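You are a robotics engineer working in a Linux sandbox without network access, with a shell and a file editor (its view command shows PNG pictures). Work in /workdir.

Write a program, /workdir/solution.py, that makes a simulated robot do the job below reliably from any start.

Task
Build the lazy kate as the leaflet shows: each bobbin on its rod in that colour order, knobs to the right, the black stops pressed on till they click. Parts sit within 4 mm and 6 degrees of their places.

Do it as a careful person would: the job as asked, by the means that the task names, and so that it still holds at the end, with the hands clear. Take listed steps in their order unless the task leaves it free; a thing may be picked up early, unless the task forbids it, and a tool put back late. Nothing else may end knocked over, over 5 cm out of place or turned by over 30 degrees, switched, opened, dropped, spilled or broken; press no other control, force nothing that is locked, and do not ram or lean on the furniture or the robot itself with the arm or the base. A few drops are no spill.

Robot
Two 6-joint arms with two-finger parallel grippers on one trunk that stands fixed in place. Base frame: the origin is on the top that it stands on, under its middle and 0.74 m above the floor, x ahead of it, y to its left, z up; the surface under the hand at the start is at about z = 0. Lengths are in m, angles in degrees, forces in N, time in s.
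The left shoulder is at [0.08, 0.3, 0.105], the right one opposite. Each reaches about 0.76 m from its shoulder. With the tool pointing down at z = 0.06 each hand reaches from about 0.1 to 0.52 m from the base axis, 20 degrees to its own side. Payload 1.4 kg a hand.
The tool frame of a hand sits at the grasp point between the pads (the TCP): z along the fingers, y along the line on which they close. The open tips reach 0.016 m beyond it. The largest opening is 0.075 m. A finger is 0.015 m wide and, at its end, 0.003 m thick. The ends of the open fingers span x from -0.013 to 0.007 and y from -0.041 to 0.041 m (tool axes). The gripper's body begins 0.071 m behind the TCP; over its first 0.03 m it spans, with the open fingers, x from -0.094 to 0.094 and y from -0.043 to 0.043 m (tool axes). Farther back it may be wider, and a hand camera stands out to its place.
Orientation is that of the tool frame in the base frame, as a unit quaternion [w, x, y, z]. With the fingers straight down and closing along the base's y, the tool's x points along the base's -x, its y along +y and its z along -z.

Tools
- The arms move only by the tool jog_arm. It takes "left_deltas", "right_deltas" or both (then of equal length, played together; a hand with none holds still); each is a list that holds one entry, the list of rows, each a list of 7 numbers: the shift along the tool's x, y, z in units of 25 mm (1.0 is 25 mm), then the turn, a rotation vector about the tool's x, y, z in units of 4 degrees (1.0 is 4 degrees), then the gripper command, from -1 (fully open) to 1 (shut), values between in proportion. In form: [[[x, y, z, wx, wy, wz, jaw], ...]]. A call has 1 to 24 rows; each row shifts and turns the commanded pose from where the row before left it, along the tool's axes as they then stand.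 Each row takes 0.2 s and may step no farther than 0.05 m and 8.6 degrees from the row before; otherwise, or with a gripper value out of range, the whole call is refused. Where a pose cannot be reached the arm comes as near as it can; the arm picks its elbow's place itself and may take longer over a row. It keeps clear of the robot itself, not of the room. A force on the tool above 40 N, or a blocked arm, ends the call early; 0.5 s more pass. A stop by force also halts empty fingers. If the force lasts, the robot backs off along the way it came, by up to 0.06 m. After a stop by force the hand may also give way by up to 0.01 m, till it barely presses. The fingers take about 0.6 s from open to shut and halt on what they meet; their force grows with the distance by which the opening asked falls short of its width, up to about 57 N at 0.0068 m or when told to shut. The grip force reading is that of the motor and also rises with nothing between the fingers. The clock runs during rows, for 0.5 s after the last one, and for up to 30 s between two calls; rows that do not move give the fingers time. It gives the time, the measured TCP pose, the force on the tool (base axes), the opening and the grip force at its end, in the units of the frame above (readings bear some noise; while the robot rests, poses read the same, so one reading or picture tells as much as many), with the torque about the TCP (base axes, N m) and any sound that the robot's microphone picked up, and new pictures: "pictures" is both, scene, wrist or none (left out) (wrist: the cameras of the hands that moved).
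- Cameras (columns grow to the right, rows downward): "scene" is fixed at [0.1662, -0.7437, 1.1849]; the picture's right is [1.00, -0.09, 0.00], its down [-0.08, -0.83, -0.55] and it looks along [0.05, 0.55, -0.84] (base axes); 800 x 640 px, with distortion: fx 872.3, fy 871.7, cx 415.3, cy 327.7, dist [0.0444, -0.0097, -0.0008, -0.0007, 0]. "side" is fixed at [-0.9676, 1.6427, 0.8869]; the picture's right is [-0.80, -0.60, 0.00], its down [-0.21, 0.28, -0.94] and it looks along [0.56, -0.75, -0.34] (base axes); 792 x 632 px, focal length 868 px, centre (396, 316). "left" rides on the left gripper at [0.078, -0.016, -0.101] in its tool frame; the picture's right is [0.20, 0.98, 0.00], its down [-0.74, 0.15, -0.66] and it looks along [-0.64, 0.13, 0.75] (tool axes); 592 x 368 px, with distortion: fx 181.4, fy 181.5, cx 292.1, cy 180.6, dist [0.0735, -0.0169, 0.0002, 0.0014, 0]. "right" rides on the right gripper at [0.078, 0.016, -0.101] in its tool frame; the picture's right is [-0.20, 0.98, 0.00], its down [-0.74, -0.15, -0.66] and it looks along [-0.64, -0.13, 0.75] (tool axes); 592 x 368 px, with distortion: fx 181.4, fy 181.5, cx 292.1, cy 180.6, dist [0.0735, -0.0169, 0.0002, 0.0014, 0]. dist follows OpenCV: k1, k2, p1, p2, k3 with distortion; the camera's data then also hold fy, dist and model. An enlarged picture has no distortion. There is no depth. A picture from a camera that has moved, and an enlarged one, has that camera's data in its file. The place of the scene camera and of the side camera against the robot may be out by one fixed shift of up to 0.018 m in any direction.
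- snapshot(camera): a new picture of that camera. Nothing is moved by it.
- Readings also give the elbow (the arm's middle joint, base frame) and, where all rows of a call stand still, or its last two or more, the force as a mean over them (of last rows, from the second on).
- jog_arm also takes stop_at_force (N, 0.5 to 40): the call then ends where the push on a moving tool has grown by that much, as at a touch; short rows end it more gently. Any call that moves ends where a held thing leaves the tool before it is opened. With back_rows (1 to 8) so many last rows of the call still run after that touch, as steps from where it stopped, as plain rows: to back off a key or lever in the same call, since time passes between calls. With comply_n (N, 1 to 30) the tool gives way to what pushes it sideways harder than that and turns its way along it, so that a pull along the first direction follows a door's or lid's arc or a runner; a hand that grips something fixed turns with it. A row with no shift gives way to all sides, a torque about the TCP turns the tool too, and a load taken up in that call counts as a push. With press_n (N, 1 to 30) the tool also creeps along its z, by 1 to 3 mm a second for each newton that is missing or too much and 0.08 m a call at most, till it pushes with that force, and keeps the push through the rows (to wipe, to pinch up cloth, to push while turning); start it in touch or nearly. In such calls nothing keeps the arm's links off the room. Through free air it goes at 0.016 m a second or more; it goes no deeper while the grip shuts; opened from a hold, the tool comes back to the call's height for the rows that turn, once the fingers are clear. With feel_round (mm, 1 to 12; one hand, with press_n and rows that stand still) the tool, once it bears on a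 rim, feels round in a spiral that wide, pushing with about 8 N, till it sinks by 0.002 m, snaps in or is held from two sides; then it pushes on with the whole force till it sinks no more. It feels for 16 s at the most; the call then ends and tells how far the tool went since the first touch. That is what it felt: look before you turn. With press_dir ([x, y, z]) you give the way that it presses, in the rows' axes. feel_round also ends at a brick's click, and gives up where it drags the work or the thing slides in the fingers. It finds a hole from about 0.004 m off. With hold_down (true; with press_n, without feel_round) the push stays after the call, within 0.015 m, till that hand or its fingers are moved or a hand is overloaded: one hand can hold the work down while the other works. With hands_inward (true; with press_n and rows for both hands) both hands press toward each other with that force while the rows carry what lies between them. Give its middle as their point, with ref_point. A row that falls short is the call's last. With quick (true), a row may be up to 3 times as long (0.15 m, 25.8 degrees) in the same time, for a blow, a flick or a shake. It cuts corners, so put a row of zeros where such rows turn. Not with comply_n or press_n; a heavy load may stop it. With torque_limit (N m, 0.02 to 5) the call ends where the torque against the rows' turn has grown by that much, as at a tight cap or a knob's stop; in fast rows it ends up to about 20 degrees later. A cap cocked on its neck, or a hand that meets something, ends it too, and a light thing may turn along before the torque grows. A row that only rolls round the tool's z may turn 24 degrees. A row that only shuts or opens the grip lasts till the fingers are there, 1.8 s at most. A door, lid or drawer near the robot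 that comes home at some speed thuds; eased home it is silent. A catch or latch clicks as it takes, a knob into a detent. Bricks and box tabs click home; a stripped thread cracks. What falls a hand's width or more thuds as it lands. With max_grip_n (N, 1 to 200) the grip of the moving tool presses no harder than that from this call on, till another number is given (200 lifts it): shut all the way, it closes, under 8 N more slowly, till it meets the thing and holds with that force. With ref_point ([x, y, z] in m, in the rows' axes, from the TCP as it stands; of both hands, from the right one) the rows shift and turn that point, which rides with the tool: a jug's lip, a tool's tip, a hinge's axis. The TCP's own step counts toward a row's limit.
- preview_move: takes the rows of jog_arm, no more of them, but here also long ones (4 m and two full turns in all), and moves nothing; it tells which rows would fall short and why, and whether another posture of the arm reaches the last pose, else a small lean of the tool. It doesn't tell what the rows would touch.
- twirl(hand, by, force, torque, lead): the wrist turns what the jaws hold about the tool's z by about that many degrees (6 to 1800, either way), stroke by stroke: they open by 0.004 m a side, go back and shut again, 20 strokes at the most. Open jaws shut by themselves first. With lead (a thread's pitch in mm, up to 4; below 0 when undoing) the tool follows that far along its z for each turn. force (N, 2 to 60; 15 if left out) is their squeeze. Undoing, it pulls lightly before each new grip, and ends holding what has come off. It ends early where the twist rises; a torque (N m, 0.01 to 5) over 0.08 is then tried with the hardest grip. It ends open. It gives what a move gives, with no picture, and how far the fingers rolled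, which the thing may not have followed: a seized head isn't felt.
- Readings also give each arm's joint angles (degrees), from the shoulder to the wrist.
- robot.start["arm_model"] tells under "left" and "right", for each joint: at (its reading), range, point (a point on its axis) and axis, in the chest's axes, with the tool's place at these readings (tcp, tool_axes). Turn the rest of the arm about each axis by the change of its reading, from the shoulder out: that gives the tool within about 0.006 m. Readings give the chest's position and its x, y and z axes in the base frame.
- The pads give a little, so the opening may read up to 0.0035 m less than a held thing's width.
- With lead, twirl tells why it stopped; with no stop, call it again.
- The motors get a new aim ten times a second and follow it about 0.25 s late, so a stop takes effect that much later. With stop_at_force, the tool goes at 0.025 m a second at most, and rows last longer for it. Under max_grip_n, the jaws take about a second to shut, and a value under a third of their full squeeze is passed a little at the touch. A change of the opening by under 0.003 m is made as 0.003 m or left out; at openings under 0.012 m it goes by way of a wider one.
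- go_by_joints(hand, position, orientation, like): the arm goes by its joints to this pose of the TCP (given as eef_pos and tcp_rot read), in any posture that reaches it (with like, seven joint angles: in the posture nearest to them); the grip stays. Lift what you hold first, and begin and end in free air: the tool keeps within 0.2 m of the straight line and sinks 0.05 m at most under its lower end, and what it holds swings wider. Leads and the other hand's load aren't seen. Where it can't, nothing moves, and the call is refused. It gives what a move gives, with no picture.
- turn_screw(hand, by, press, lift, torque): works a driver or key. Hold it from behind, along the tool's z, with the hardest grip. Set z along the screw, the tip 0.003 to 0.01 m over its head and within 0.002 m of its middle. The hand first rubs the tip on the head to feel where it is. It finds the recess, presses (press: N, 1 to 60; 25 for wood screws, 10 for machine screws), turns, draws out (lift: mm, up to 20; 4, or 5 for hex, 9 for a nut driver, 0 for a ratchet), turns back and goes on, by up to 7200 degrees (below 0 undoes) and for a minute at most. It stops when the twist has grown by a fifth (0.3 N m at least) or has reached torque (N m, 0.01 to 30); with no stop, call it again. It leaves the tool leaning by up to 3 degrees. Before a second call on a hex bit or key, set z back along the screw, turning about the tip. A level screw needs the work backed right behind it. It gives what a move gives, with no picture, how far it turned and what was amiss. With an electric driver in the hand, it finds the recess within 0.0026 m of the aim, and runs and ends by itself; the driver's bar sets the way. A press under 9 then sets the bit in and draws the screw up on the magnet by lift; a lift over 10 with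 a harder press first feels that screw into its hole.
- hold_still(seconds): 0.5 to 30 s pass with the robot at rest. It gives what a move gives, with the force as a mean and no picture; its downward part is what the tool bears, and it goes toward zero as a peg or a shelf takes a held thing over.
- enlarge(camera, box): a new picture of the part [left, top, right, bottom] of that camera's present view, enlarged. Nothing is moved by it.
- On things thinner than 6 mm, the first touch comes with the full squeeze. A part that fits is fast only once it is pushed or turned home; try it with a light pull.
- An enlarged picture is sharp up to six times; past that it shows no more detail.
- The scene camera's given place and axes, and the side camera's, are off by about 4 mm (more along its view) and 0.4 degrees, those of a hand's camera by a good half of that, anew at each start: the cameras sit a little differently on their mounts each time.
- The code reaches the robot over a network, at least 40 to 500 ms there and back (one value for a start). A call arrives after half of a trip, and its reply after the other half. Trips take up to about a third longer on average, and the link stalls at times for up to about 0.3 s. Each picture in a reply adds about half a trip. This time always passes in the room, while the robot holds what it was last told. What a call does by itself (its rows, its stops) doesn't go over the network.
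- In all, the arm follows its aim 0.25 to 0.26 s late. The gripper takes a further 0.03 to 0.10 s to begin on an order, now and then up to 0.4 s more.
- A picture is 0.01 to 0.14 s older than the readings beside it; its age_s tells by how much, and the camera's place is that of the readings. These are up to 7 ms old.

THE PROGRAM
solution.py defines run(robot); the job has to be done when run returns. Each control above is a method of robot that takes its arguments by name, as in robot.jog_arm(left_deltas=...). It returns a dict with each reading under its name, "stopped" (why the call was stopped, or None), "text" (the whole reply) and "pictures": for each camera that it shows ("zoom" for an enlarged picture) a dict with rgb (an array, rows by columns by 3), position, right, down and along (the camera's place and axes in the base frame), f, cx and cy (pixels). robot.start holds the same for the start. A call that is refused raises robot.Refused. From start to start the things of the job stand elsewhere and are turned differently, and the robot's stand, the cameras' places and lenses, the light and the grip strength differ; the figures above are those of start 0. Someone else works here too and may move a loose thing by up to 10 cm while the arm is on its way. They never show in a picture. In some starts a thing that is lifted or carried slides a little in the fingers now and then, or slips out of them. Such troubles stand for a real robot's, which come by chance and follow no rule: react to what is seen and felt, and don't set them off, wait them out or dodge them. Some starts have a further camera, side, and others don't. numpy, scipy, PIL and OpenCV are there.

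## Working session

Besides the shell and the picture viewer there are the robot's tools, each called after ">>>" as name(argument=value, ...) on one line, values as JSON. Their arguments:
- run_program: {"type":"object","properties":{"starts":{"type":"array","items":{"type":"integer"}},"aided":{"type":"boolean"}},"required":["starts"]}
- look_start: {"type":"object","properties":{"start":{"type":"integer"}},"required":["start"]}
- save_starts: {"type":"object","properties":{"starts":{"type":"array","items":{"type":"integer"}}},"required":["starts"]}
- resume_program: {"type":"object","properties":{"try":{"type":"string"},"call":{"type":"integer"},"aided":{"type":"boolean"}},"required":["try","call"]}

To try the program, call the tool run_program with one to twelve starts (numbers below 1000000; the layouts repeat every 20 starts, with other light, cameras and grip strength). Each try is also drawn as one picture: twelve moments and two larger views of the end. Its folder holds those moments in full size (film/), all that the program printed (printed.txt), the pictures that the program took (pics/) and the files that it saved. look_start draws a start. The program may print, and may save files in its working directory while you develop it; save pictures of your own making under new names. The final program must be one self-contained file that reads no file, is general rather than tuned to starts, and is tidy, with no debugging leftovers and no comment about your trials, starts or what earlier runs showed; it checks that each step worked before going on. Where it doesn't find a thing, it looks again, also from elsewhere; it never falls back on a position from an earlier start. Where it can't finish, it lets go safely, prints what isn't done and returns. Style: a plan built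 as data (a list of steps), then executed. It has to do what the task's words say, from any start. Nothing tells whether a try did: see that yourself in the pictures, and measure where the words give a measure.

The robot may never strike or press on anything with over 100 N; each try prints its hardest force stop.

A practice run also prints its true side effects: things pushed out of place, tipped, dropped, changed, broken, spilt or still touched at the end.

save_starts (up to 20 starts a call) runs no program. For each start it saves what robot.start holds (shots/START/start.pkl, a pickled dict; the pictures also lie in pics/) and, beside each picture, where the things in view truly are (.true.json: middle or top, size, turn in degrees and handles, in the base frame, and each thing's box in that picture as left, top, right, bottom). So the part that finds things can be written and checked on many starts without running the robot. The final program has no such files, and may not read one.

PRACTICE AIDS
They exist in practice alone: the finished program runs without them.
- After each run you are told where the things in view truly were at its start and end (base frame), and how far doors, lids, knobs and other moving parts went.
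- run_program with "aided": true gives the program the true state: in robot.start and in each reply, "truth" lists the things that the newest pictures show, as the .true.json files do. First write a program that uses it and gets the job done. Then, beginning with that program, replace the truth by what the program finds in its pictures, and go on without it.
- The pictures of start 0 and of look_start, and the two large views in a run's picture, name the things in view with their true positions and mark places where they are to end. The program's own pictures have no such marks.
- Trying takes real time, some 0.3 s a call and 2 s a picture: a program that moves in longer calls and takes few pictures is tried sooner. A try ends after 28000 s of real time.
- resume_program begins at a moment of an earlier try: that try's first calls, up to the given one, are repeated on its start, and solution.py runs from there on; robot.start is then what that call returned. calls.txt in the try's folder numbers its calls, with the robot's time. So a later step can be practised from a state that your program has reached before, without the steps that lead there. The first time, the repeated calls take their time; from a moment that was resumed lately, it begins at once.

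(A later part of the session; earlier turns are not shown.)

```bash
cd /workdir && cat src/a_geometry.py src/b_shapes.py src/c_parts.py
```

```text
"""Builds the lazy kate of the leaflet with two arms.

A model of the kit, the arms and the cameras is kept true by fitting its edges to pictures. PLAN, at the end,
lists the leaflet's steps; each one looks, acts and checks its result, and is tried again after a setback.
"""
import re
from collections import defaultdict, namedtuple
from contextlib import contextmanager, suppress
from dataclasses import dataclass
from functools import cached_property, lru_cache
from itertools import chain, product

import cv2
import numpy as np
from scipy.linalg import block_diag
from scipy.spatial import ConvexHull
from scipy.spatial.transform import Rotation

MM = 0.001
DEG = np.pi / 180
X, Y, Z = np.eye(3)
SIGNS = np.array(list(product((-1, 1), repeat=3)))


# ---------------------------------------------------------------- rigid motions

def rot(vector):
    return cv2.Rodrigues(np.asarray(vector, float))[0]


def rotvec(matrix):
    return Rotation.from_matrix(matrix[:3, :3]).as_rotvec()


def pose(position=(0, 0, 0), rotation=None):
    T = np.eye(4)
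    T[:3, 3] = position
    if rotation is not None:
        T[:3, :3] = rotation
    return T


def shift(x=0.0, y=0.0, z=0.0):
    """A translation given in millimetres."""
    return pose(np.array([x, y, z]) * MM)


def turn(axis, degrees):
    return pose(rotation=rot(axis * degrees * DEG))


def inv(T):
    return pose(-T[:3, :3].T @ T[:3, 3], T[:3, :3].T)


def apply(T, points):
    return np.asarray(points) @ T[:3, :3].T + T[:3, 3]


def unit(v):
    return v / (np.linalg.norm(v, axis=-1, keepdims=True) + 1e-12)


def skew(v):
    return np.cross(np.eye(3), v)


def adjoint(T):
    """Carries a twist (shift, turn) from the frame T into the frame that T is given in."""
    R = T[:3, :3]
    return np.block([[R, skew(T[:3, 3]) @ R], [np.zeros((3, 3)), R]])


def twist_pose(twist):
    return pose(twist[:3], rot(twist[3:]))


def pose_twist(T):
    return np.r_[T[:3, 3], rotvec(T)]


def spread(mm, degrees):
    """Standard deviations of a twist."""
    return np.r_[np.broadcast_to(mm, 3) * MM, np.broadcast_to(degrees, 3) * DEG]


def square(matrix):
    """The rotation that is nearest to a matrix of rounded numbers."""
    u, _, v = np.linalg.svd(matrix)
    return u @ v


def gap(A, B):
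    """Millimetres and degrees between two poses."""
    return np.linalg.norm(A[:3, 3] - B[:3, 3]) / MM, np.linalg.norm(rotvec(A[:3, :3].T @ B[:3, :3])) / DEG


def blend(A, B, share):
    return pose(A[:3, 3] + share * (B[:3, 3] - A[:3, 3]), A[:3, :3] @ rot(share * rotvec(A[:3, :3].T @ B[:3, :3])))


def glide(poses, mm, degrees):
    """The poses after the first, with others between them so that no step is longer than given."""
    steps = []
    for A, B in zip(poses, poses[1:]):
        count = max(int(np.ceil(max(np.divide(gap(A, B), (mm, degrees))) - 1e-6)), 1)
        steps += [blend(A, B, (k + 1) / count) for k in range(count)]
    return steps


def aim(yaw=0.0, lean_y=0.0, lean_x=0.0):
    """The tool pointing down, turned about the vertical, then with its fingers leaning towards +y and +x."""
    return turn(Y, -lean_x) @ turn(X, lean_y) @ turn(Z, yaw) @ turn(Y, 180)


def level(T):
    """The frame rolled about its y axis till its z axis is as upright as can be."""
    x = unit(np.cross(T[:3, 1], Z))
    return pose(T[:3, 3], np.c_[x, T[:3, 1], np.cross(x, T[:3, 1])])


# ---------------------------------------------------------------- shapes (sizes in millimetres)

COLOURS = {
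    "mat": (75, 72, 75), "rail": (185, 140, 82), "base": (215, 148, 82), "board": (125, 74, 48),
    "flange": (205, 152, 92), "knob": (205, 135, 75), "steel": (175, 165, 150), "stop": (50, 47, 49),
    "post": (110, 62, 38), "brass": (200, 145, 55), "finger": (70, 67, 65),
    "red": (195, 28, 22), "teal": (70, 145, 112), "yellow": (235, 168, 25),
}
SCREEN, AIR = "screen", "air"


def tone(rgb):
    """Log brightness and two log colour ratios: their steps don't depend on gain or colour cast."""
    log = np.log(np.asarray(rgb, np.float32) + 12)
    r, g, b = log[..., 0], log[..., 1], log[..., 2]
    return np.stack([(r + g + b) / 3, r - g, g - b], -1)


def circle(centre, axis, radius, count):
    a = np.roll(axis, 1)
    angle = np.linspace(0, 2 * np.pi, count, endpoint=False)[:, None]
    radial = np.cos(angle) * a + np.sin(angle) * np.cross(axis, a)
    return centre + radius * radial, radial


class Shape:
    """Convex solids, which hide things and give colours, and the edges that show in a picture."""

    def __init__(self):
        self.solids, self.edges, self.tubes, self.hoops, self.triangles = [], [], [], [], []

    def solid(self, corners, material):
        corners = np.asarray(corners, float) * MM
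        hull = ConvexHull(corners)
        self.triangles += list(corners[hull.simplices])
        planes = np.unique(hull.equations.round(6), axis=0)
        centre = (corners.min(0) + corners.max(0)) / 2
        self.solids.append((planes, centre, np.linalg.norm(corners - centre, axis=1).max(), material))
        return self

    def line(self, a, b, hollow=(0, 0, 0)):
        """A straight edge; `hollow` points to the side on which a recess lies."""
        a, b = np.asarray(a, float), np.asarray(b, float)
        length = np.linalg.norm(b - a)
        count = max(int(round(length)), 2)
        points = a + (np.arange(count)[:, None] + 0.5) / count * (b - a)
        self.edges.append(np.c_[points * MM, np.tile(np.r_[(b - a) / count, hollow] * MM, (count, 1))])
        return self

    def ring(self, centre, axis, radius, hollow=False):
        points, radial = circle(np.asarray(centre, float), axis, radius, 96)
        steps = np.cross(axis, radial) * radius * 2 * np.pi / 96
        self.edges.append(np.c_[points, steps, -radial * hollow] * MM)
        return self

    def box(self, centre, size, material, edges=True):
        corners = np.asarray(centre) + SIGNS * np.asarray(size) / 2
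        for i in range(8):
            for bit in (1, 2, 4):
                if edges and not i & bit:
                    self.line(corners[i], corners[i | bit])
        return self.solid(corners, material)

    def lathe(self, axis, profile, material, rings=None):
        """A convex turned solid; the profile lists (place along the axis, radius)."""
        for i in range(len(profile)) if rings is None else rings:
            self.ring(axis * profile[i][0], axis, profile[i][1])
        vague = 0.7 * MM if material == "steel" else 0
        self.tubes += [(axis, *np.array([*a, *b]) * MM, vague) for a, b in zip(profile, profile[1:])]
        return self.solid(np.vstack([circle(axis * h, axis, r, 24)[0] for h, r in profile]), material)

    def hoop(self, centre, axis, radius, wire, material):
        points, radial = circle(np.asarray(centre, float), axis, radius, 32)
        self.hoops.append((points * MM, np.cross(axis, radial) * radius * np.pi / 16 * MM, wire * MM))
        sections = [[p + wire * side for side in (r, -r, axis, -axis)] for p, r in zip(points[::4], radial[::4])]
        for a, b in zip(sections, sections[1:] + sections[:1]):
            self.solid(a + b, material)
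        return self

    @cached_property
    def skin(self):
        """Points all over the surface, a few millimetres apart."""
        points = []
        for a, b, c in self.triangles:
            count = int(max(np.linalg.norm([a - b, b - c, c - a], axis=1)) / (4 * MM)) + 1
            u, v = (w[..., None] / count for w in np.triu_indices(count + 1))
            points.append(a + u * (b - a) + (1 - v) * (c - a))
        points = np.vstack(points)
        return points[np.unique(np.round(points / (4 * MM)), axis=0, return_index=True)[1]]

    def distance(self, points, T, limit):
        """How near points come to the solids at the pose T, up to a limit; below zero inside them."""
        middle = points.mean(0)
        extent = np.abs(points - middle).max() * np.sqrt(3)
        middle, local = apply(inv(T), middle), None
        for planes, centre, radius, _ in self.solids:
            if np.max(planes[:, :3] @ middle + planes[:, 3]) < extent + limit:
                local = apply(inv(T), points) if local is None else local
                near = local[np.sum((local - centre) ** 2, 1) < (radius + max(limit, 0)) ** 2]
                if len(near):
                    limit = min(limit, (planes[:, :3] @ near.T + planes[:, 3:]).max(0).min())
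        return limit

    def outline(self, eye):
        """For an eye in the shape's frame, rows of: a point, the step along the edge, the side of a recess, and
        the shift by which the rim of shiny metal may seem to lie elsewhere."""
        rows = list(self.edges)
        for axis, h0, r0, h1, r1, vague in self.tubes:
            across = eye - axis * (eye @ axis)
            cos = (r0 + (r1 - r0) / (h1 - h0) * (eye @ axis - h0)) / (np.linalg.norm(across) + 1e-9)
            if abs(cos) < 0.99:
                count = max(int(round(2 * abs(h1 - h0) / MM)), 2)
                share = (np.arange(count)[:, None] + 0.5) / count
                for side in (-1, 1):
                    radial = cos * unit(across) + side * np.sqrt(1 - cos * cos) * np.cross(axis, unit(across))
                    a, b = axis * h0 + r0 * radial, axis * h1 + r1 * radial
                    rows.append(np.c_[a + share * (b - a), np.tile(np.r_[(b - a) / count, 0, 0, 0, vague * radial], (count, 1))])
        for points, steps, wire in self.hoops:
            rows += [np.c_[points + side * unit(np.cross(steps, eye - points)), steps] for side in (-wire, wire)]
        return np.vstack([np.pad(block, ((0, 0), (0, 12 - block.shape[1]))) for block in rows])

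    def hits(self, eye, rays):
        """For each solid that some rays may meet: those rays, where they enter it and its core, and the face."""
        for planes, centre, radius, material in self.solids:
            along = rays @ (centre - eye)
            gap2 = np.sum((centre - eye) ** 2)
            near = np.flatnonzero((gap2 - along ** 2 < radius ** 2) & (along > -radius))
            if material == AIR or not len(near):
                continue
            rate = rays[near] @ planes[:, :3].T
            rate[np.abs(rate) < 1e-9] = 1e-9
            height = planes[:, :3] @ eye + planes[:, 3]
            entries = []
            for skin in (0.3 * MM, 0.0):
                t = -(height + skin) / rate
                inward = np.where(rate < 0, t, -np.inf)
                first = inward.max(1)
                entries.append(np.where((first < np.where(rate > 0, t, np.inf).min(1)) & (first > 0), first, np.inf))
            yield near, entries[1], entries[0], planes[inward.argmax(1), :3], material


# ---------------------------------------------------------------- the parts and the gripper

MAT_TOP, BASE_TOP = 8, 10
SLOT_X, SLOT_Y, SLOT_FLOOR = 12, 51, -2
POST_X, POST_FLOOR = -107, -5.5
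HOLE_PITCH, HOLE_Z = 68, 12
ROD_TIP = 141


def base_shape():
    shape = Shape().box((0, 0, -0.1), (248, 144, 19.8), "base").ring((POST_X, 0, 9.8), Z, 6.3, True)
    for y in (-SLOT_Y, SLOT_Y):
        for s in (-1, 1):
            shape.line((SLOT_X - 100.3, y + s * 6.3, 9.8), (SLOT_X + 100.3, y + s * 6.3, 9.8), -s * Y)
            shape.line((SLOT_X + s * 100.3, y - 6.3, 9.8), (SLOT_X + s * 100.3, y + 6.3, 9.8), -s * X)
    return shape


def board_shape():
    shape = Shape().box((0, 0, -0.1), (199.8, 12, 61.8), "board")
    for x in (-HOLE_PITCH, 0, HOLE_PITCH):
        for y in (-6, 6):
            shape.ring((x, y, HOLE_Z), Y, 3.4, True)
    return shape


def bobbin_shape(colour):
    shape = Shape().lathe(Y, [(-37.4, 20), (-22.5, 22), (22.5, 22), (37.4, 20)], colour, (0, 3))
    for s in (-1, 1):
        shape.lathe(Y, [(s * 37.4, 27), (s * 41.6, 27), (s * 42.6, 26)], "flange", (0, 2))
        shape.ring((0, s * 42.6, 0), Y, 4.1, True)
    return shape


def rod_shape():
    """Its origin is the middle of the knob."""
    shape = Shape().lathe(Y, [(-12, 8), (-9, 11), (9, 11), (12, 9)], "knob")
    return shape.lathe(Y, [(12, 3), (ROD_TIP - 4.8, 3), (ROD_TIP, 0.4)], "steel", (0, 2))


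def stop_shape():
    return Shape().lathe(Y, [(-9.6, 11), (5.6, 11), (9.6, 8)], "stop").ring((0, -9.6, 0), Y, 2.8, True)


def post_shape():
    """Its origin is the middle of the foot."""
    shape = Shape().lathe(Z, [(0, 4.9), (1, 5.9), (67.5, 5.9), (68.5, 4.9)], "post", (1, 2))
    return shape.hoop((0, 0, 77.5), X, 8.8, 1.3, "brass")


def tray_shape():
    """The mat with the cradles that the parts come in; its origin is on the table."""
    shape = Shape().box((2, 0, 5), (282, 851, 6), "mat", False).box((2, 0, 3.5), (290, 860, 7), "rail", False)

    def cradle(x, y, size):
        shape.box((x, y, MAT_TOP + size[2] / 2), size, "rail")

    for s in (-1, 1):
        shape.line((2 + s * 141, -420, MAT_TOP), (2 + s * 141, 420, MAT_TOP))
        shape.line((-135, s * 425.5, MAT_TOP), (139, s * 425.5, MAT_TOP))
        for x in (-87.8, 2.2, 92.2):
            cradle(x + s * 21, 165, (5.8, 92, 4.2))
        for x in (-97.8, -42.8, 12.2):
            cradle(x + s * 10.5, 265, (3.8, 20, 2.2))
        for y in (335, 395):
            cradle(2, y + s * 10.4, (120, 7, 11.1))
    cradle(92, 265, (31.7, 31.7, 17.3))
    cradle(2, -261.7, (194, 8, 19.3))
    cradle(2, -377.8, (194, 8, 11.3))
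    return shape


# Cross sections of a finger: height, front, back, inner face, outer face.
FINGER = [(16, 7, -5.2, 0, 3), (-10.5, 7.35, -29, 1, 7.5), (-40, 7.75, -55, 2, 19.2),
          (-48, 8, -72, 2.3, 23), (-55, 8, -96, 2.5, 23), (-65, 8, -96, 3, 23)]


@lru_cache(maxsize=64)
def gripper_shape(opening):
    shape = Shape()
    for s in (-1, 1):
        sections = [[(x, s * (opening / 2 + y), z) for x in (front, back) for y in (inner, outer)]
                    for z, front, back, inner, outer in FINGER]
        for lower, upper in zip(sections, sections[1:]):
            shape.solid(lower + upper, "finger")
        tip, bend, root = sections[:3]
        for a, b in ((tip[1], bend[1]), (bend[1], root[1]), (tip[0], tip[1]), (tip[0], tip[2]), (tip[2], bend[2])):
            shape.line(a, b)
    shape.box((-43, 0, -72), (110, max(92, opening + 46), 28), SCREEN, False)
    shape.box((-44, 0, -140), (62, 62, 110), SCREEN, False)
    return shape.box((30, 0, -122), (90, 46, 16), SCREEN, False).box((86, 0, -110), (30, 64, 30), SCREEN, False)


def link_shape(joints):
    """The upper arm, the forearm and the wrist: the room to leave them, and the core that hides things."""
    shape, ball = Shape(), np.vstack([np.eye(3), -np.eye(3), SIGNS / np.sqrt(3)])
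    for radii, material in (((55, 100, 60, 50, 35), AIR), ((45, 55, 35, 30, 30), SCREEN)):
        balls = [joint / MM + radius * ball for joint, radius in zip(joints[1:], radii)]
        for a, b in zip(balls, balls[1:]):
            shape.solid(np.vstack([a, b]), material)
    return shape


def surroundings_shape():
    """Room that is left to the things round the tray."""
    shape = Shape().solid([(x, y, z) for x, z in ((150, 0), (275, 270), (400, 0)) for y in (-350, 350)], AIR)
    return shape.box((0, 565, 55), (400, 200, 110), AIR, False).box((0, -565, 33), (400, 200, 66), AIR, False)
```

```bash
cd /workdir && cat src/d_vision.py
```

```text
# ---------------------------------------------------------------- what is where, and how surely

PIXEL_ORIGIN = -0.5
EDGE_NOISE = 1.2


class Node:
    """A rigid thing or a camera, placed against its parent. Its unknowns are a twist in its own axes."""
    size = 6

    def __init__(self, name, local, shape=None, parent=None):
        self.name, self.local, self.shape, self.parent = name, local, shape, parent
        self.slot = slice(0, 0)

    @property
    def T(self):
        return self.local if self.parent is None else self.parent.T @ self.local

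    def basis(self):
        return np.eye(6)[:, :self.size]

    def nudge(self, step):
        self.local = self.local @ twist_pose(self.basis() @ step)

    def memento(self):
        return self.local

    def restore(self, memento):
        self.local = memento


class View:
    """A picture and the node of the camera that took it."""

    def __init__(self, picture, camera):
        self.camera, self.rgb = camera, picture["rgb"]
        self.focus = np.array([picture["f"], picture.get("fy", picture["f"])])
        self.centre = np.array([picture["cx"], picture["cy"]]) + PIXEL_ORIGIN
        self.dist = picture.get("dist")
        self.extent = np.array(self.rgb.shape[1::-1])
        self.smooth = cv2.GaussianBlur(self.rgb.astype(np.float32), (0, 0), 0.6)

    def pixels(self, points):
        """Pixels of points that are given in the camera's frame."""
        p = points[..., :2] / np.maximum(points[..., 2:], 1e-3)
        if self.dist is not None:
            k1, k2, p1, p2, _ = self.dist
            x, y = p[..., 0], p[..., 1]
            r2 = np.minimum(x * x + y * y, 3.5)
            gain = 1 + k1 * r2 + k2 * r2 * r2
            p = np.stack([x * gain + 2 * p1 * x * y + p2 * (r2 + 2 * x * x),
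                          y * gain + 2 * p2 * x * y + p1 * (r2 + 2 * y * y)], -1)
        return p * self.focus + self.centre

    def inside(self, uv, margin):
        return np.all((uv > margin) & (uv < self.extent - 1 - margin), -1)

    def colours(self, uv, image=None):
        uv = uv.astype(np.float32)
        return cv2.remap(self.smooth if image is None else image, uv[..., 0], uv[..., 1], cv2.INTER_LINEAR,
                         borderMode=cv2.BORDER_REPLICATE)


def camera_pose(picture):
    return pose(picture["position"], square(np.array([picture["right"], picture["down"], picture["along"]]).T))


def edge_odds(step, expected, known):
    """Log odds that a step of tone is the expected edge rather than a plain face or another edge."""
    def density(centre, width):
        return np.exp(-0.5 * np.sum(((step - centre) / width) ** 2, -1)) / np.prod(width, -1)

    chroma = np.linalg.norm(expected[..., 1:], axis=-1, keepdims=True)
    width = np.concatenate([0.35 + 0.2 * np.abs(expected[..., :1]) + 0.1 * chroma,
                            0.07 + 0.15 * chroma + 0.15 * np.abs(expected[..., 1:])], -1)
    any_edge = density(0, np.array([0.7, 0.3, 0.3]))
    plain = density(0, np.array([0.06, 0.035, 0.035]))
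    this_edge = np.where(known, density(0.85 * expected, width), any_edge)
    return np.clip(np.log((0.9 * this_edge + 0.1 * any_edge + 1e-9) / (0.3 * plain + 0.7 * any_edge + 1e-9)) + 1, -2, 4)


class Marks:
    """Points on the edges that a view should show, with the step of tone to expect across each."""

    def __init__(self, world, view, things, spacing, reach):
        self.view, self.things = view, things
        camera = view.camera.T
        rows = []
        for index, thing in enumerate(things):
            T = inv(camera) @ thing.T
            outline = thing.shape.outline(inv(T)[:3, 3])
            points = apply(T, outline[:, :3])
            uv = view.pixels(points)
            seen = (points[:, 2] > 0.015) & view.inside(uv, 3)
            outline, points, uv = outline[seen], points[seen], uv[seen]
            along, hollow, vague = (view.pixels(points + outline[:, k:k + 3] @ T[:3, :3].T) - uv for k in (3, 6, 9))
            travelled = np.cumsum(np.linalg.norm(along, axis=1)) // spacing
            pick = np.flatnonzero(np.diff(travelled, prepend=0))
            normal = unit(along)[:, ::-1] * [1, -1]
            rows.append(np.c_[np.full(len(uv), index), outline[:, :3], points, uv, normal,
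                              np.sign(np.sum(hollow * normal, 1)), np.sum(vague * normal, 1)][pick])
        rows = np.vstack(rows)
        points, normal = rows[:, 4:7], rows[:, 9:11]
        aside = np.c_[normal, np.zeros(len(rows))] * points[:, 2:] * reach / view.focus[0]
        rays = unit(np.vstack([points, points + aside, points - aside])) @ camera[:3, :3].T
        core, look, owner, screened = (a.reshape(3, len(rows), *a.shape[1:]) for a in world.cast(camera[:3, 3], rays))
        own = np.array([world.nodes.index(t) for t in things])[rows[:, 0].astype(int)]
        for side, sign in ((1, 1), (2, -1)):
            look[side, (rows[:, 11] == sign) & (owner[side] == own), 0] -= 0.75
        distance = np.linalg.norm(points, axis=1)
        keep = (core[0] > distance - 0.1 * MM) & np.all(screened > distance, 0)
        expected = (look[1] - look[2])[keep]
        self.known = ~np.isnan(expected[:, 0])
        self.expected = np.nan_to_num(expected)
        self.owner, self.local = rows[keep, 0].astype(int), rows[keep, 1:4]
        self.normal, self.vague = normal[keep], rows[keep, 12]

    def __len__(self):
        return len(self.owner)

    def linearise(self, world):
        """The marks' pixels, and how they move with the world's unknowns."""
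        to_camera = inv(self.view.camera.T)
        own_motion = world.motion(self.view.camera)
        uv, jacobian = np.zeros((len(self), 2)), np.zeros((len(self), 2, world.count))
        for index, thing in enumerate(self.things):
            mine = self.owner == index
            points = apply(to_camera @ thing.T, self.local[mine])
            uv[mine] = self.view.pixels(points)
            by_shift = np.stack([self.view.pixels(points + 1e-5 * axis) - uv[mine] for axis in (X, Y, Z)], -1) / 1e-5
            by_twist = np.concatenate([by_shift, np.cross(points[:, None], by_shift)], -1)
            jacobian[mine] = by_twist @ (adjoint(to_camera) @ (world.motion(thing) - own_motion))
        return uv, jacobian

    def odds(self, uv, reach, image=None):
        """Edge odds with the marks at these pixels (marks by trials by 2)."""
        aside = reach * self.normal[:, None]
        step = tone(self.view.colours(uv + aside, image)) - tone(self.view.colours(uv - aside, image))
        return np.where(self.view.inside(uv, 1), edge_odds(step, self.expected[:, None], self.known[:, None, None][..., 0]), -0.5)

    def candidates(self, uv, span, count=4):
        """The clearest edges along each mark's normal: their offsets in pixels and their odds."""
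        offsets = np.arange(-span - 2.5, span + 2.6, 0.5)
        track = uv[:, None] + offsets[:, None] * self.normal[:, None]
        tangent = (self.normal[:, ::-1] * [-1, 1])[:, None]
        profile = sum(self.view.colours(track + k * tangent) for k in (-1.5, 0, 1.5)) / 3
        slope = np.linalg.norm(profile[:, 6:-2] - profile[:, 2:-6], axis=-1)
        tones = tone(profile)
        odds = edge_odds(tones[:, 8:] - tones[:, :-8], self.expected[:, None], self.known[:, None])[:, 1:-1]
        before, here, after = slope[:, :-2], slope[:, 1:-1], slope[:, 2:]
        odds[(here <= before) | (here < after) | (here < 4) | ~self.view.inside(track[:, 5:-5], 2)] = -np.inf
        best = np.argsort(-odds, 1)[:, :count]
        place = offsets[5:-5] + 0.25 * (before - after) / np.minimum(before - 2 * here + after, -1e-6)
        return np.take_along_axis(place, best, 1), np.take_along_axis(odds, best, 1)


class Support:
    """How many of each thing's marks lay on fitting edges, view by view."""

    def __init__(self, marks=(), fitting=()):
        self.counts = defaultdict(list)
        for m, fits in zip(marks, fitting):
            for index, thing in enumerate(m.things):
                self.counts[thing].append((int(np.sum(fits[m.owner == index])), int(np.sum(m.owner == index))))

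    def share(self, thing, pick=min):
        """The share of fitting marks in the worst (or best) of the views that show the thing well; nan if none does."""
        least = max([15] + [0.25 * total for _, total in self.counts[thing]])
        return pick((found / total for found, total in self.counts[thing] if total >= least), default=np.nan)

    def score(self, thing, toll=0.4):
        return sum(found - toll * total for found, total in self.counts[thing])


class World:
    """All nodes with one joint covariance, corrected by fitting edges to pictures (an iterated Kalman filter)."""

    def __init__(self):
        self.nodes, self.count, self.cov = [], 0, np.zeros((0, 0))
        self.random = np.random.default_rng(0)

    def add(self, node, deviation=()):
        node.slot = slice(self.count, self.count + node.size)
        self.nodes.append(node)
        self.count += node.size
        self.cov = np.pad(self.cov, (0, node.size))
        self.loosen(node, deviation)
        return node

    def only(self, *nodes):
        """A world to search in that holds nothing but these nodes."""
        bare = World()
        bare.nodes = list(nodes)
        return bare

    def loosen(self, node, deviation, frame=None):
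        """Grow less sure of the node; the deviations are along its own axes or those of another frame."""
        root = np.diag(deviation) if frame is None else adjoint(inv(node.T) @ frame) * deviation
        self.cov[node.slot, node.slot] += root @ root.T

    def motion(self, node):
        """The node's twist in the base frame per unit of each unknown."""
        result = np.zeros((6, self.count))
        while node is not None:
            result[:, node.slot] = adjoint(node.T) @ node.basis()
            node = node.parent
        return result

    def hand_over(self, node, parent):
        """Let the node ride with another parent from now on."""
        change = np.eye(self.count)
        change[node.slot] = adjoint(inv(node.T)) @ (self.motion(node) - self.motion(parent))
        node.local = node.T if parent is None else inv(parent.T) @ node.T
        node.parent = parent
        self.cov = change @ self.cov @ change.T

    def put(self, node, parent, local, deviation):
        """Forget where the node was thought to be, and place it anew."""
        node.parent, node.local = parent, local
        self.cov[node.slot], self.cov[:, node.slot] = 0, 0
        self.loosen(node, deviation)

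    def cast(self, eye, rays):
        """Per ray: distance to the first core, tone and node of the first face, distance to the first screen."""
        depth, core, screened = np.full((3, len(rays)), np.inf)
        look, owner = np.full((len(rays), 3), np.nan), np.full(len(rays), -1)
        for index, node in enumerate(self.nodes):
            if node.shape is None:
                continue
            T = node.T
            for near, entry, deep, face, material in node.shape.hits(apply(inv(T), eye), rays @ T[:3, :3]):
                if material == SCREEN:
                    screened[near] = np.minimum(screened[near], entry)
                    continue
                core[near] = np.minimum(core[near], deep)
                first = entry < depth[near]
                depth[near[first]], owner[near[first]] = entry[first], index
                shade = 0.4 * (face[first] @ T[2, :3] - 1)
                look[near[first]] = tone(COLOURS[material]) + shade[:, None] * X
        return core, look, owner, screened

    def memento(self):
        return [node.memento() for node in self.nodes], self.cov.copy()

    def restore(self, memento):
        for node, kept in zip(self.nodes, memento[0]):
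            node.restore(kept)
        self.cov = memento[1].copy()

    def fit(self, views, things):
        """Correct all unknowns so that the edges of these things lie on those in the views, and tell how well they do."""
        values, vectors = np.linalg.eigh(self.cov)
        root = (vectors * np.sqrt(np.maximum(values, 0)))[:, values > 1e-13]
        start = self.memento()

        def move_to(state):
            self.restore(start)
            step = root @ state
            for node in self.nodes:
                if node.size:
                    node.nudge(step[node.slot])

        def sight(spacing, reach):
            marks = [m for m in (Marks(self, view, things, spacing, reach) for view in views) if len(m)]
            return [(m, uv, jacobian @ root) for m in marks for uv, jacobian in [m.linearise(self)]]

        state, covariance = np.zeros(root.shape[1]), np.eye(root.shape[1])
        support, sights = Support(), sight(7, 3)
        blur = np.percentile(np.concatenate([np.linalg.norm(J, axis=(1, 2)) for _, _, J in sights]), 80) if sights else 0
        while blur > 2.5:
            reach = float(np.clip(blur / 2.5, 2.5, 9))
            sights = sight(max(9, 2 * reach), reach)
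            if sights:
                state, covariance = self._gather(sights, state, covariance, reach)
                move_to(state)
            blur = 0 if reach < 4 else 1.2 * reach
        for widths in ((3, 2.2, 1.6, 1.2, 1), (1.4, 1, 0.8, 0.6, 0.6)):
            sights = sight(6, 2)
            if sights:
                state, covariance, fitting = self._settle(sights, state, widths)
                support = Support([m for m, _, _ in sights], fitting)
                move_to(state)
        self.cov = root @ covariance @ root.T
        self.surprise, self.sights = np.linalg.norm(state), sights  # dev
        return support

    def search(self, view, things, reach, step, yaws, count):
        """The likeliest places of things that moved together on the table, as poses of the first of them."""
        first, kept, found = things[0], things[0].local, []
        image = cv2.GaussianBlur(view.smooth, (0, 0), 1.2)
        ticks = np.arange(-reach, reach + 1, step) * MM
        offsets = np.stack(np.meshgrid(ticks, ticks, [0]), -1).reshape(-1, 3)
        to_camera, start = inv(view.camera.T), first.T
        for yaw in yaws:
            turned = pose(start[:3, 3], turn(Z, yaw)[:3, :3] @ start[:3, :3])
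            first.local = kept @ inv(start) @ turned
            marks = Marks(self, view, things, 9, 3)
            if len(marks):
                points = np.vstack([apply(things[i].T, p) for i, p in zip(marks.owner, marks.local)])
                score = np.concatenate([marks.odds(view.pixels(apply(to_camera, points[:, None] + part)), 3, image).sum(0)
                                        for part in np.array_split(offsets, len(offsets) // 1000 + 1)])
                grid = score.reshape(len(ticks), -1).astype(np.float32)
                peaks = np.flatnonzero(grid == cv2.dilate(grid, np.ones((5, 5))))
                found += [(score[i], pose(offsets[i]) @ turned) for i in peaks[np.argsort(-score[peaks])[:count]]]
        first.local = kept
        return sorted(found, key=lambda pair: -pair[0])[:count]

    def _gather(self, sights, state, covariance, reach):
        """Random search, narrowing step by step, for the state with the best edge odds."""
        images = [cv2.GaussianBlur(m.view.smooth, (0, 0), reach / 2.5) for m, _, _ in sights]
        flat = np.vstack([J.reshape(-1, len(state)) for _, _, J in sights])
        root = np.linalg.cholesky(covariance)
        _, gains, directions = np.linalg.svd(flat @ root, full_matrices=False)
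        axes = root @ directions[:max(np.sum(gains > 0.5 * np.sqrt(len(flat) / 2)), 1)].T
        trials = self.random.normal(size=(900, axes.shape[1])) * 1.2
        trials[0] = 0
        for _ in range(7):
            score = -0.5 * np.sum((state + trials @ axes.T) ** 2, 1) * 4
            for (marks, uv, J), image in zip(sights, images):
                moved = uv[:, None] + np.einsum("nij,tj->nti", J @ axes, trials, optimize=True)
                score += np.maximum(marks.odds(moved, reach, image), -0.5).sum(0)
            elite = trials[np.argsort(-score)[:24]]
            parents = elite[self.random.integers(0, 24, (3, 300))]
            parents[0] = elite[(24 * self.random.random(300) ** 2).astype(int)]
            trials = np.vstack([elite, parents[0] + 0.4 * (parents[1] - parents[2])
                                + 0.02 * self.random.normal(size=parents[0].shape)])
        narrow = flat.T @ flat / (len(flat) * (reach / 4) ** 2)
        return state + axes @ elite[0], np.linalg.inv(np.eye(len(state)) + narrow)

    @staticmethod
    def _settle(sights, state, widths):
        """Least squares on the nearest fitting edges, with a narrowing tolerance; also tells which marks fit."""
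        found = [m.candidates(uv, np.ceil(3 * widths[0])) for m, uv, _ in sights]
        offsets, odds = (np.vstack(a) for a in zip(*found))
        J = np.c_[np.vstack([np.einsum("ni,nij->nj", m.normal, jacobian) for m, _, jacobian in sights]),
                  block_diag(*(m.vague[:, None] for m, _, _ in sights))]
        count = len(state)
        origin = state = np.pad(state, (0, len(sights)))
        for width in widths:
            misses = offsets - (J @ (state - origin))[:, None]
            belief = np.exp(np.minimum(odds, 2.5) - 0.5 * (misses / width) ** 2)
            belief /= belief.sum(1, keepdims=True) + 1
            weight = belief.sum(1)
            goal = (belief * offsets).sum(1) / (weight + 1e-9) + J @ origin
            trust = weight / (EDGE_NOISE * width / widths[-1]) ** 2
            covariance = np.linalg.inv(np.eye(len(state)) + J.T @ (J * trust[:, None]))
            state = covariance @ (J.T @ (trust * goal))
        fitting = np.split(weight > 0.4, np.cumsum([len(m) for m, _, _ in sights])[:-1])
        return state[:count], covariance[:count, :count], fitting
```

```bash
cd /workdir && cat src/e_arms.py src/f_kit.py
```

```text
# ---------------------------------------------------------------- the arms

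JOINTS = [0, 1, 3, 4, 5, 6]
JOINT_DOUBT = np.array([1, 1, 1.2, 2.5, 2.2, 2.2]) * DEG
STIFFNESS = np.array([290, 290, 290, 13.5, 13.5, 13.5])  # N m per radian
PLAY = spread(1.0, 0.35)
FULL_OPENING = 75


class Hand(Node):
    """A gripper. Its unknowns are the offsets of the six joint readings and a play that changes as it moves."""
    size = 12

    def __init__(self, side, start):
        super().__init__(side, np.eye(4))
        model, chest = start["arm_model"][side], pose(start["chest position"], np.transpose(start["chest axes"]))
        self.zero, self.limits = np.radians(model["at"])[JOINTS], np.radians(model["range"])[JOINTS]
        self.pivots = apply(chest, np.array(model["point"])[JOINTS])
        self.axes = unit(np.array(model["axis"])[JOINTS]) @ chest[:3, :3].T
        self.home = chest @ pose(model["tcp"], square(np.transpose(model["tool_axes"])))
        self.errors = np.zeros(12)
        self.read(start)
        self.command, self.asked_opening, self.held = self.reading, FULL_OPENING, None
        self.mount = inv(self.reading) @ camera_pose(start["pictures"][side])

    def chain(self, joints):
        """The tool's pose, its twist per joint and the joints' places."""
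        R, t, axes, pivots = np.eye(3), np.zeros(3), [], []
        for axis, pivot, angle in zip(self.axes, self.pivots, joints - self.zero):
            axes.append(R @ axis)
            pivots.append(R @ pivot + t)
            R = R @ rot(axis * angle)
            t = pivots[-1] - R @ pivot
        T = pose(t, R) @ self.home
        return T, np.c_[np.cross(axes, T[:3, 3] - pivots) @ T[:3, :3], axes @ T[:3, :3]].T, np.array(pivots)

    def solve(self, T):
        """The joint readings at which the tool truly has this pose, or None."""
        joints = self.zero.copy()
        joints[0] = np.arctan2(*(T[1::-1, 3] - self.pivots[0, 1::-1]))
        for _ in range(50):
            now, jacobian, _ = self.chain(joints)
            miss = pose_twist(inv(now) @ T)
            if np.abs(miss).max() < 1e-4:
                return joints - self.errors[:6]
            step = np.linalg.solve(jacobian.T @ jacobian + 1e-5 * np.eye(6), jacobian.T @ miss)
            joints += step * min(1, 0.5 / np.abs(step).max())
        return None

    def nearest(self, T, slack=3):
        """Joint readings within their ranges that put the tool at this place, turned as nearly as can be."""
        low, high = (self.limits + np.array([slack, -slack]) * DEG).T
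        joints, weights = self.solve(T), np.repeat([1, 0.01], 3)
        if joints is not None and np.all((low <= joints) & (joints <= high)):
            return joints
        joints = np.clip(self.zero if joints is None else joints, low, high)
        for _ in range(30):
            now, jacobian, _ = self.chain(joints + self.errors[:6])
            jacobian, miss = weights[:, None] * jacobian, weights * pose_twist(inv(now) @ T)
            free = np.ones(6, bool)
            for _ in range(3):
                step = np.linalg.solve((jacobian * free).T @ (jacobian * free) + 2e-5 * np.eye(6), miss @ jacobian * free)
                free &= ~((joints <= low) & (step < 0) | (joints >= high) & (step > 0))
            joints = np.clip(joints + step * min(1, 0.3 / (np.abs(step).max() + 1e-9)), low, high)
        return joints

    def tool(self, joints):
        """The tool's true pose at these joint readings."""
        return self.chain(joints + self.errors[:6])[0]

    def feasible(self, T, slack=3):
        return self.tool(self.nearest(T, slack))

    def pushing(self, T, force, point):
        """The pose to ask of the soft joints so that the tool stays at T while it pushes so at a point."""
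        joints = self.nearest(T, 0)
        now, jacobian, _ = self.chain(joints + self.errors[:6])
        wrench = np.r_[force @ T[:3, :3], np.cross(point - T[:3, 3], force) @ T[:3, :3]]
        return T @ inv(now) @ self.tool(joints + wrench @ jacobian / STIFFNESS)

    def slack(self, T):
        """Degrees left to the nearest joint limit at this pose."""
        joints = self.solve(T)
        return -90 if joints is None else np.min([joints - self.limits[:, 0], self.limits[:, 1] - joints]) / DEG

    def error(self, joints):
        """The true pose of the tool as seen from the pose that is read."""
        return inv(self.chain(joints)[0]) @ self.chain(joints + self.errors[:6])[0] @ twist_pose(self.errors[6:])

    def reading_at(self, T):
        joints = self.solve(T)
        return T @ inv(self.error(self.joints if joints is None else joints))

    def presumed_command(self):
        """What the joints are aiming at after a call that fell short, as the force tells."""
        if np.linalg.norm(self.force) < 10:
            return self.reading
        return self.reading_at(self.pushing(self.T, -self.force, self.T[:3, 3]))

    @contextmanager
    def supposed_at(self, T):
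        """Within this block the world has the arm at another pose."""
        kept = self.local, self.shape, self.links.shape
        self.local, self.links.shape = T, link_shape(self.chain(self.nearest(T, 0))[2])
        self.shape = self.shape if self.held else gripper_shape(self.asked_opening)
        yield
        self.local, self.shape, self.links.shape = kept

    def grips(self, part):
        return -5 < self.opening - part.kind.width < 2

    def read(self, reply):
        w, *xyz = reply[self.name + "_tcp_rot"]
        self.reading = pose(reply[self.name + "_eef_pos"], Rotation.from_quat([*xyz, w]).as_matrix())
        self.joints = np.radians(reply[self.name + "_joint angles"])[JOINTS]
        self.force = np.array(reply[self.name + "_force"])
        self.opening = reply[self.name + "_grip_width"] / MM
        self.shape = gripper_shape(round(self.opening, 1))
        self.twists = np.c_[self.chain(self.joints + self.errors[:6])[1], np.eye(6)]
        self.restore(self.errors)

    def basis(self):
        return self.twists

    def nudge(self, step):
        self.restore(self.errors + step)

    def memento(self):
        return self.errors

    def restore(self, memento):
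        self.errors = memento
        self.local = self.reading @ self.error(self.joints)


class Setback(Exception):
    """Something didn't go as planned; the step is to be tried again."""


class Unreachable(Setback):
    """A hand can't get to where it is wanted."""


class Scenery(Node):
    """Something that is only in the way."""
    size = 0


class Rig:
    """The robot's motions and cameras, which keep the world model up to date."""

    def __init__(self, robot):
        self.robot, self.world = robot, World()
        self.troubles = Setback, robot.Refused, np.linalg.LinAlgError
        self.left, self.right = self.hands = [Hand(side, robot.start) for side in ("left", "right")]
        for hand in self.hands:
            self.world.add(hand, np.r_[JOINT_DOUBT, PLAY])
            hand.camera = self.world.add(Node(hand.name, hand.mount, parent=hand), spread(2, 0.25))
            hand.links = self.world.add(Scenery("links", np.eye(4), link_shape(hand.chain(hand.joints)[2])))
        self.scene = self.world.add(Node("scene", camera_pose(robot.start["pictures"]["scene"])), spread(7, 0.4))
        self.lenses = {camera: View(robot.start["pictures"][camera.name], camera)
                       for camera in (self.scene, self.left.camera, self.right.camera)}

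    def call(self, tool, **arguments):
        reply = getattr(self.robot, tool)(**arguments)
        for hand in self.hands:
            if hand.held and re.search("heard:.*(snap|click)", reply["text"]):
                hand.held.clicked = True
            joints = hand.joints
            hand.read(reply)
            keep = np.r_[np.ones(6), np.full(6, np.exp(-np.linalg.norm(hand.joints - joints) / (50 * DEG)))]
            hand.restore(hand.errors * keep)
            self.world.cov[hand.slot] *= keep[:, None]
            self.world.cov[:, hand.slot] *= keep
            self.world.loosen(hand, np.r_[np.zeros(6), PLAY * np.sqrt(1.01 - keep[-1] ** 2)])
            hand.links.shape = link_shape(hand.chain(hand.joints)[2])
        return reply

    def play(self, tracks):
        """Send each hand along its list of commanded poses; tells whether all of them were within reach."""
        count = max(map(len, tracks.values()))
        for first in range(0, count, 24):
            pieces = {hand: [hand.command] + [track[min(k, len(track) - 1)] for k in range(first, min(first + 24, count))]
                      for hand, track in tracks.items()}
            rows = {hand.name + "_deltas": [[[*(pose_twist(inv(A) @ B) / spread(25, 4)).tolist(),
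                                              1 - 2 * hand.asked_opening / FULL_OPENING]
                                             for A, B in zip(piece, piece[1:])]] for hand, piece in pieces.items()}
            reply = self.call("jog_arm", **rows)
            short = [hand for hand in pieces if reply["stopped"] or f"{hand.name} hand out of reach" in reply["text"]]
            for hand, piece in pieces.items():
                hand.command = hand.presumed_command() if hand in short else piece[-1]
            if reply["stopped"]:
                raise Setback(reply["stopped"])
            for hand in self.hands:
                if hand.held and not hand.grips(hand.held):
                    raise Setback(f"the {hand.held.name} slipped from the fingers")
            if short:
                return False
        return True

    def move(self, paths, speed=25):
        """Move the hands through true poses, by at most `speed` millimetres a row."""
        return self.play({hand: glide([hand.command] + [hand.reading_at(T) for T in path], speed, min(speed / 3, 8))
                          for hand, path in paths.items()})

    def nudge(self, hand, goals, speed):
        """As `move`, but reckoned from where the hand has come to rest, so that its lag is kept out."""
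        lag = hand.command @ inv(hand.reading)
        self.play({hand: glide([hand.command] + [lag @ hand.reading_at(T) for T in goals], speed, speed / 2)})

    def settle(self, hand, goal, mm=1.0, degrees=0.6, point=np.eye(4)):
        """Work a point that rides with the hand towards its goal against the joints' friction; ease off if it is held up."""
        command, first = hand.command, gap(hand.T @ point, goal @ point)[0]
        for _ in range(4):
            miss = gap(hand.T @ point, goal @ point)
            if miss[0] < mm and miss[1] < degrees:
                return
            share = np.clip(1 - 1 / max(miss[0], 1), 0.55, 1)
            self.play({hand: glide([hand.command, hand.command @ inv(hand.T) @ blend(hand.T, goal, share)], 4, 2)})
        if gap(hand.T @ point, goal @ point)[0] > max(2 * mm, 0.7 * first):
            self.play({hand: glide([hand.command, command], 4, 2)})

    def grip(self, hand, opening):
        hand.asked_opening = opening
        self.play({hand: [hand.command] * 2})

    def clearance(self, hand, T, ignore=(), opening=None, limit=14):
        """Millimetres between the hand at this pose, with what it holds, and all else."""
        points = apply(T, gripper_shape(round(hand.opening if opening is None else opening)).skin)
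        if hand.held:
            points = np.vstack([points, apply(T @ hand.held.local, hand.held.shape.skin)])
        room = min(limit * MM, points[:, 2].min())
        for node in self.world.nodes:
            if node.shape is not None and node not in (hand, hand.links, hand.held, *ignore):
                room = node.shape.distance(points, node.T, room)
        return room / MM

    def elbow_room(self):
        """Millimetres between either gripper and the other arm, up to what the robot wants."""
        return min(other.links.shape.distance(apply(hand.T, hand.shape.skin), np.eye(4), 35 * MM)
                   for hand, other in (self.hands, self.hands[::-1])) / MM

    def in_sight(self, camera, points):
        """The share of these points that a camera sees."""
        lens, eye, local = self.lenses[camera], camera.T[:3, 3], apply(inv(camera.T), points)
        core, _, _, screened = self.world.cast(eye, unit(points - eye))
        free = np.minimum(core, screened) > np.linalg.norm(local, axis=1) - MM
        return np.mean(free & (local[:, 2] > 0) & lens.inside(lens.pixels(local), 25))

    def route(self, hand, goal):
        """Poses that take the hand up, across by its joints and down to the goal, clear of all that is in the way."""
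        opening = hand.opening if hand.held else max(hand.opening, hand.asked_opening)
        with hand.supposed_at(goal):
            crowded = self.elbow_room() < 10
        if crowded or hand.slack(goal) < 0:
            raise Unreachable(f"the {hand.name} hand can't reach its goal")
        rooms = [self.clearance(hand, T, opening=opening) - 3 for T in (hand.T, goal)]
        for margin in (10, 4, -5):
            for height in np.arange(max(hand.T[2, 3], goal[2, 3]), 0.26, 0.012):
                first, last = (hand.nearest(pose((*T[:2, 3], height), T[:3, :3])) for T in (hand.T, goal))
                count = int(max(np.abs(last - first).max() / (6 * DEG), gap(hand.tool(first), hand.tool(last))[0] / 22)) + 1
                across = [hand.tool(joints) for joints in np.linspace(first, last, count + 1)]
                up, down = glide([hand.T, across[0]], 22, 6)[:-1], glide([across[-1], goal], 22, 6)
                legs = (across, margin), (up, min(margin, rooms[0])), (down, min(margin, rooms[1]))
                if all(self.clearance(hand, T, opening=opening) >= room for leg, room in legs for T in leg):
                    return [hand.feasible(T, 1) for T in up] + across + [hand.feasible(T, 1) for T in down[:-1]] + [goal]
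        raise Unreachable(f"the {hand.name} hand has no free way")

    def travel(self, hand, goal):
        for _ in range(2):
            self.move({hand: self.route(hand, goal)}, 28)
            if np.any(np.greater(gap(hand.reading, hand.command), (6, 2.5))):
                hand.command = hand.reading
            if np.all(np.less(gap(hand.T, goal), (7, 3))):
                return
        raise Unreachable(f"the {hand.name} hand didn't get to its goal")

    def picture(self, camera, points=None, zoom=1.0):
        """A view from a camera, enlarged round these points by `zoom` at the most."""
        lens = self.lenses[camera]
        if points is None:
            picture = self.robot.snapshot(camera=camera.name)["pictures"][camera.name]
        else:
            uv = np.clip(lens.pixels(apply(inv(camera.T), np.atleast_2d(points))), 0, lens.extent)
            half = lens.extent / 2 * np.clip(np.max(1.1 * np.ptp(uv, axis=0) / lens.extent), 1 / zoom, 1)
            middle = np.clip((uv.min(0) + uv.max(0)) / 2, half, lens.extent - half)
            box = np.r_[middle - half, middle + half].tolist()
            picture = self.robot.enlarge(camera=camera.name, box=box)["pictures"]["zoom"]
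        if camera.parent is not None:
            hand = camera.parent
            hand.reading = camera_pose(picture) @ inv(hand.mount)
            hand.restore(hand.errors)
        return View(picture, camera)


# ---------------------------------------------------------------- the kit

def end_grasp(side, lean, room):
    """Fingertips round a knob or a stop, leaning away from the board that will be `room` from its middle."""
    sin, cos = np.sin(lean * DEG), np.cos(lean * DEG)
    height = 7 * sin + 16 * cos - 6
    edge = 5.2 * cos + 16 * sin + (19 - height - 5.2 * sin + 16 * cos) * np.tan(max(42 - lean, 0) * DEG)
    return shift(0, side * (edge + 2 - room), height) @ aim(-90 * side, -lean * side)


def blunt_grasp(lean):
    """Fingertips round a knob, with their straight edges towards the board."""
    sin, cos = np.sin(lean * DEG), np.cos(lean * DEG)
    return shift(0, 9 - 7 * cos - 16 * sin, 5.2 * sin + 16 * cos - 6) @ aim(-90, lean)


ROLLS = [turn(Y, angle) for angle in (0, -10, 10, -20, 20, -30, 30, -40, 40)]


@dataclass(eq=False)
class Kind:
    """A kind of part: its width in the jaws, how far above a grasp the fingers are clear of it, how far off
    its seat it may seem, the poses of the tool on it (best first), the turns that leave it as it is and the
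    least share of its edges that shows when it is held."""
    width: float
    headroom: float
    play: tuple
    grasps: list
    turns: list
    shows: float = 0.38


BASE = Kind(0, 0, (1, 1, 1, 1), [], [np.eye(4)])
BOARD = Kind(12, 42, (3.5, 3.5, 3.2, 4),
             [shift(x, 0, 17) @ aim(0, 0, lean) for x, lean in ((-10, 15), (-20, 22), (-30, 28), (0, 5))],
             [np.eye(4), turn(Z, 180)])
BOBBIN = Kind(44, 52, (4.5, 9, 5.5, 4), [shift(y=7) @ aim(-90, lean) for lean in (-33, -26, -18, -10)],
              ROLLS + [turn(Z, 180) @ roll for roll in ROLLS])
ROD = Kind(22, 30, (4, 6, 4, 4),
           [end_grasp(-1, 25, 12), end_grasp(-1, 20, 12), blunt_grasp(24), blunt_grasp(18), end_grasp(-1, 15, 12),
            blunt_grasp(30)], ROLLS)
STOP = Kind(22, 30, (4, 6, 4, 5), [end_grasp(1, lean, 9.6) for lean in (38, 45, 30, 24)], ROLLS)
POST = Kind(12, 62, (3.5, 3.5, 4, 6), [shift(z=36) @ aim(-90, lean) @ shift(-1, 0, -16) for lean in (-20, -28, -10, 0)],
            [np.eye(4), turn(Z, 180)], 0.22)

# Slides in the fingers that are tried when a held part isn't seen where it was: millimetres down, degrees round.
SLIDES = [(0, -21), (0, -14), (0, -7), (0, 7), (0, 14), (0, 21), (10, 0), (20, 0)]

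BOARD_Z = SLOT_FLOOR + 31
ROD_Z = BOARD_Z + HOLE_Z
KNOB_Y = -SLOT_Y - 6 - 12
STOP_Y = SLOT_Y + 6 + 10
FAR, MIDDLE, NEAR = SLOT_X + HOLE_PITCH, SLOT_X, SLOT_X - HOLE_PITCH


def drawn(tip_y, x=0.0, z=0.0):
    """A rod against its seat when its tip is there, swivelled in the right board's hole."""
    hole, lever = shift(y=-SLOT_Y - KNOB_Y), max(tip_y + SLOT_Y, 50)
    return hole @ turn(X, z / lever / DEG) @ turn(Z, -x / lever / DEG) @ inv(hole) @ shift(y=tip_y - ROD_TIP - KNOB_Y)


# Each part: its kind and shape, its cradle (against the tray) and its seat (against the base).
KIT = {
    "base": (BASE, base_shape(), (0, 0, 18), (0, 0, 0)),
    "right board": (BOARD, board_shape(), (2, 335, 39), (SLOT_X, -SLOT_Y, BOARD_Z)),
    "left board": (BOARD, board_shape(), (2, 395, 39), (SLOT_X, SLOT_Y, BOARD_Z)),
    "teal bobbin": (BOBBIN, bobbin_shape("teal"), (6.6, 165, 34.4), (FAR, 0, ROD_Z)),
    "yellow bobbin": (BOBBIN, bobbin_shape("yellow"), (-83.4, 165, 34.4), (MIDDLE, 0, ROD_Z)),
    "red bobbin": (BOBBIN, bobbin_shape("red"), (96.6, 165, 34.4), (NEAR, 0, ROD_Z)),
    "far rod": (ROD, rod_shape(), (-72.8, -376.8, 26.8), (FAR, KNOB_Y, ROD_Z)),
    "middle rod": (ROD, rod_shape(), (2.2, -376.8, 26.8), (MIDDLE, KNOB_Y, ROD_Z)),
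    "near rod": (ROD, rod_shape(), (77.2, -376.8, 26.8), (NEAR, KNOB_Y, ROD_Z)),
    "far stop": (STOP, stop_shape(), (14.2, 265.5, 18.5), (FAR, STOP_Y, ROD_Z)),
    "middle stop": (STOP, stop_shape(), (-40.8, 265.5, 18.5), (MIDDLE, STOP_Y, ROD_Z)),
    "near stop": (STOP, stop_shape(), (-95.8, 265.5, 18.5), (NEAR, STOP_Y, ROD_Z)),
    "post": (POST, post_shape(), (92.2, 265.1, 10), (POST_X, 0, POST_FLOOR)),
}


class Part(Node):
    """A part of the kit. `lay` is where it was picked up, `grasp` the tool's pose on it, `placing` its turn in its seat."""

    def __init__(self, name, kind, shape, cradle, seat, tray):
        super().__init__(name, shift(*cradle), shape, tray)
        self.kind, self.seat = kind, shift(*seat)
        self.round, self.clicked, self.astray = kind in (BOBBIN, ROD, STOP), False, False
        self.cradle = self.lay = self.local
        self.placing = self.grasp = np.eye(4)

    def upright(self):
        """Its pose, with no roll about the axis if it is round."""
        return level(self.T) if self.round else self.T

    def corners(self, margin=0):
        """The corners of a box round it, in the base frame."""
        low, high = self.shape.skin.min(0), self.shape.skin.max(0)
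        return apply(self.T, (low + high) / 2 + SIGNS * ((high - low) / 2 + margin * MM))

    def resting(self, floor):
        """Its pose if it came to rest below where it is, on a floor that high above the table."""
        heading = np.arctan2(-self.T[0, 1], self.T[1, 1])
        return pose((*self.T[:2, 3], floor * MM - self.shape.skin[:, 2].min()), rot(Z * heading))

    def askew(self):
        """Whether it has slid far from where the fingers took it."""
        return bool(np.any(np.greater(gap(inv(self.local), self.grasp), (12, 14))))

    def miss(self):
        """How far it is from its seat: millimetres and degrees, in the base's axes."""
        T = inv(self.base.T @ self.seat) @ self.T
        if self.round:
            T = level(T)
        return min((pose_twist(T @ symmetry) / spread(1, 1) for symmetry in self.kind.turns),
                   key=lambda twist: np.linalg.norm(twist[3:]))

    def tip(self):
        """A rod's tip: millimetres aside of its seat, to the left of the base's middle and above its seat."""
        return (apply(inv(self.base.T) @ self.T, ROD_TIP * MM * Y) - self.seat[:3, 3] * (1, 0, 1)) / MM

    def lodged(self):
        """Whether it is at its seat or, being a rod, in its hole in the right board."""
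        if self.kind is not ROD:
            return np.linalg.norm(self.miss()[:3]) < 15
        hole = (inv(self.T) @ self.base.T @ self.seat @ shift(y=-SLOT_Y - KNOB_Y))[:3, 3] / MM
        return np.hypot(hole[0], hole[2]) < 8 and self.tip()[1] > -SLOT_Y - 1.5
```

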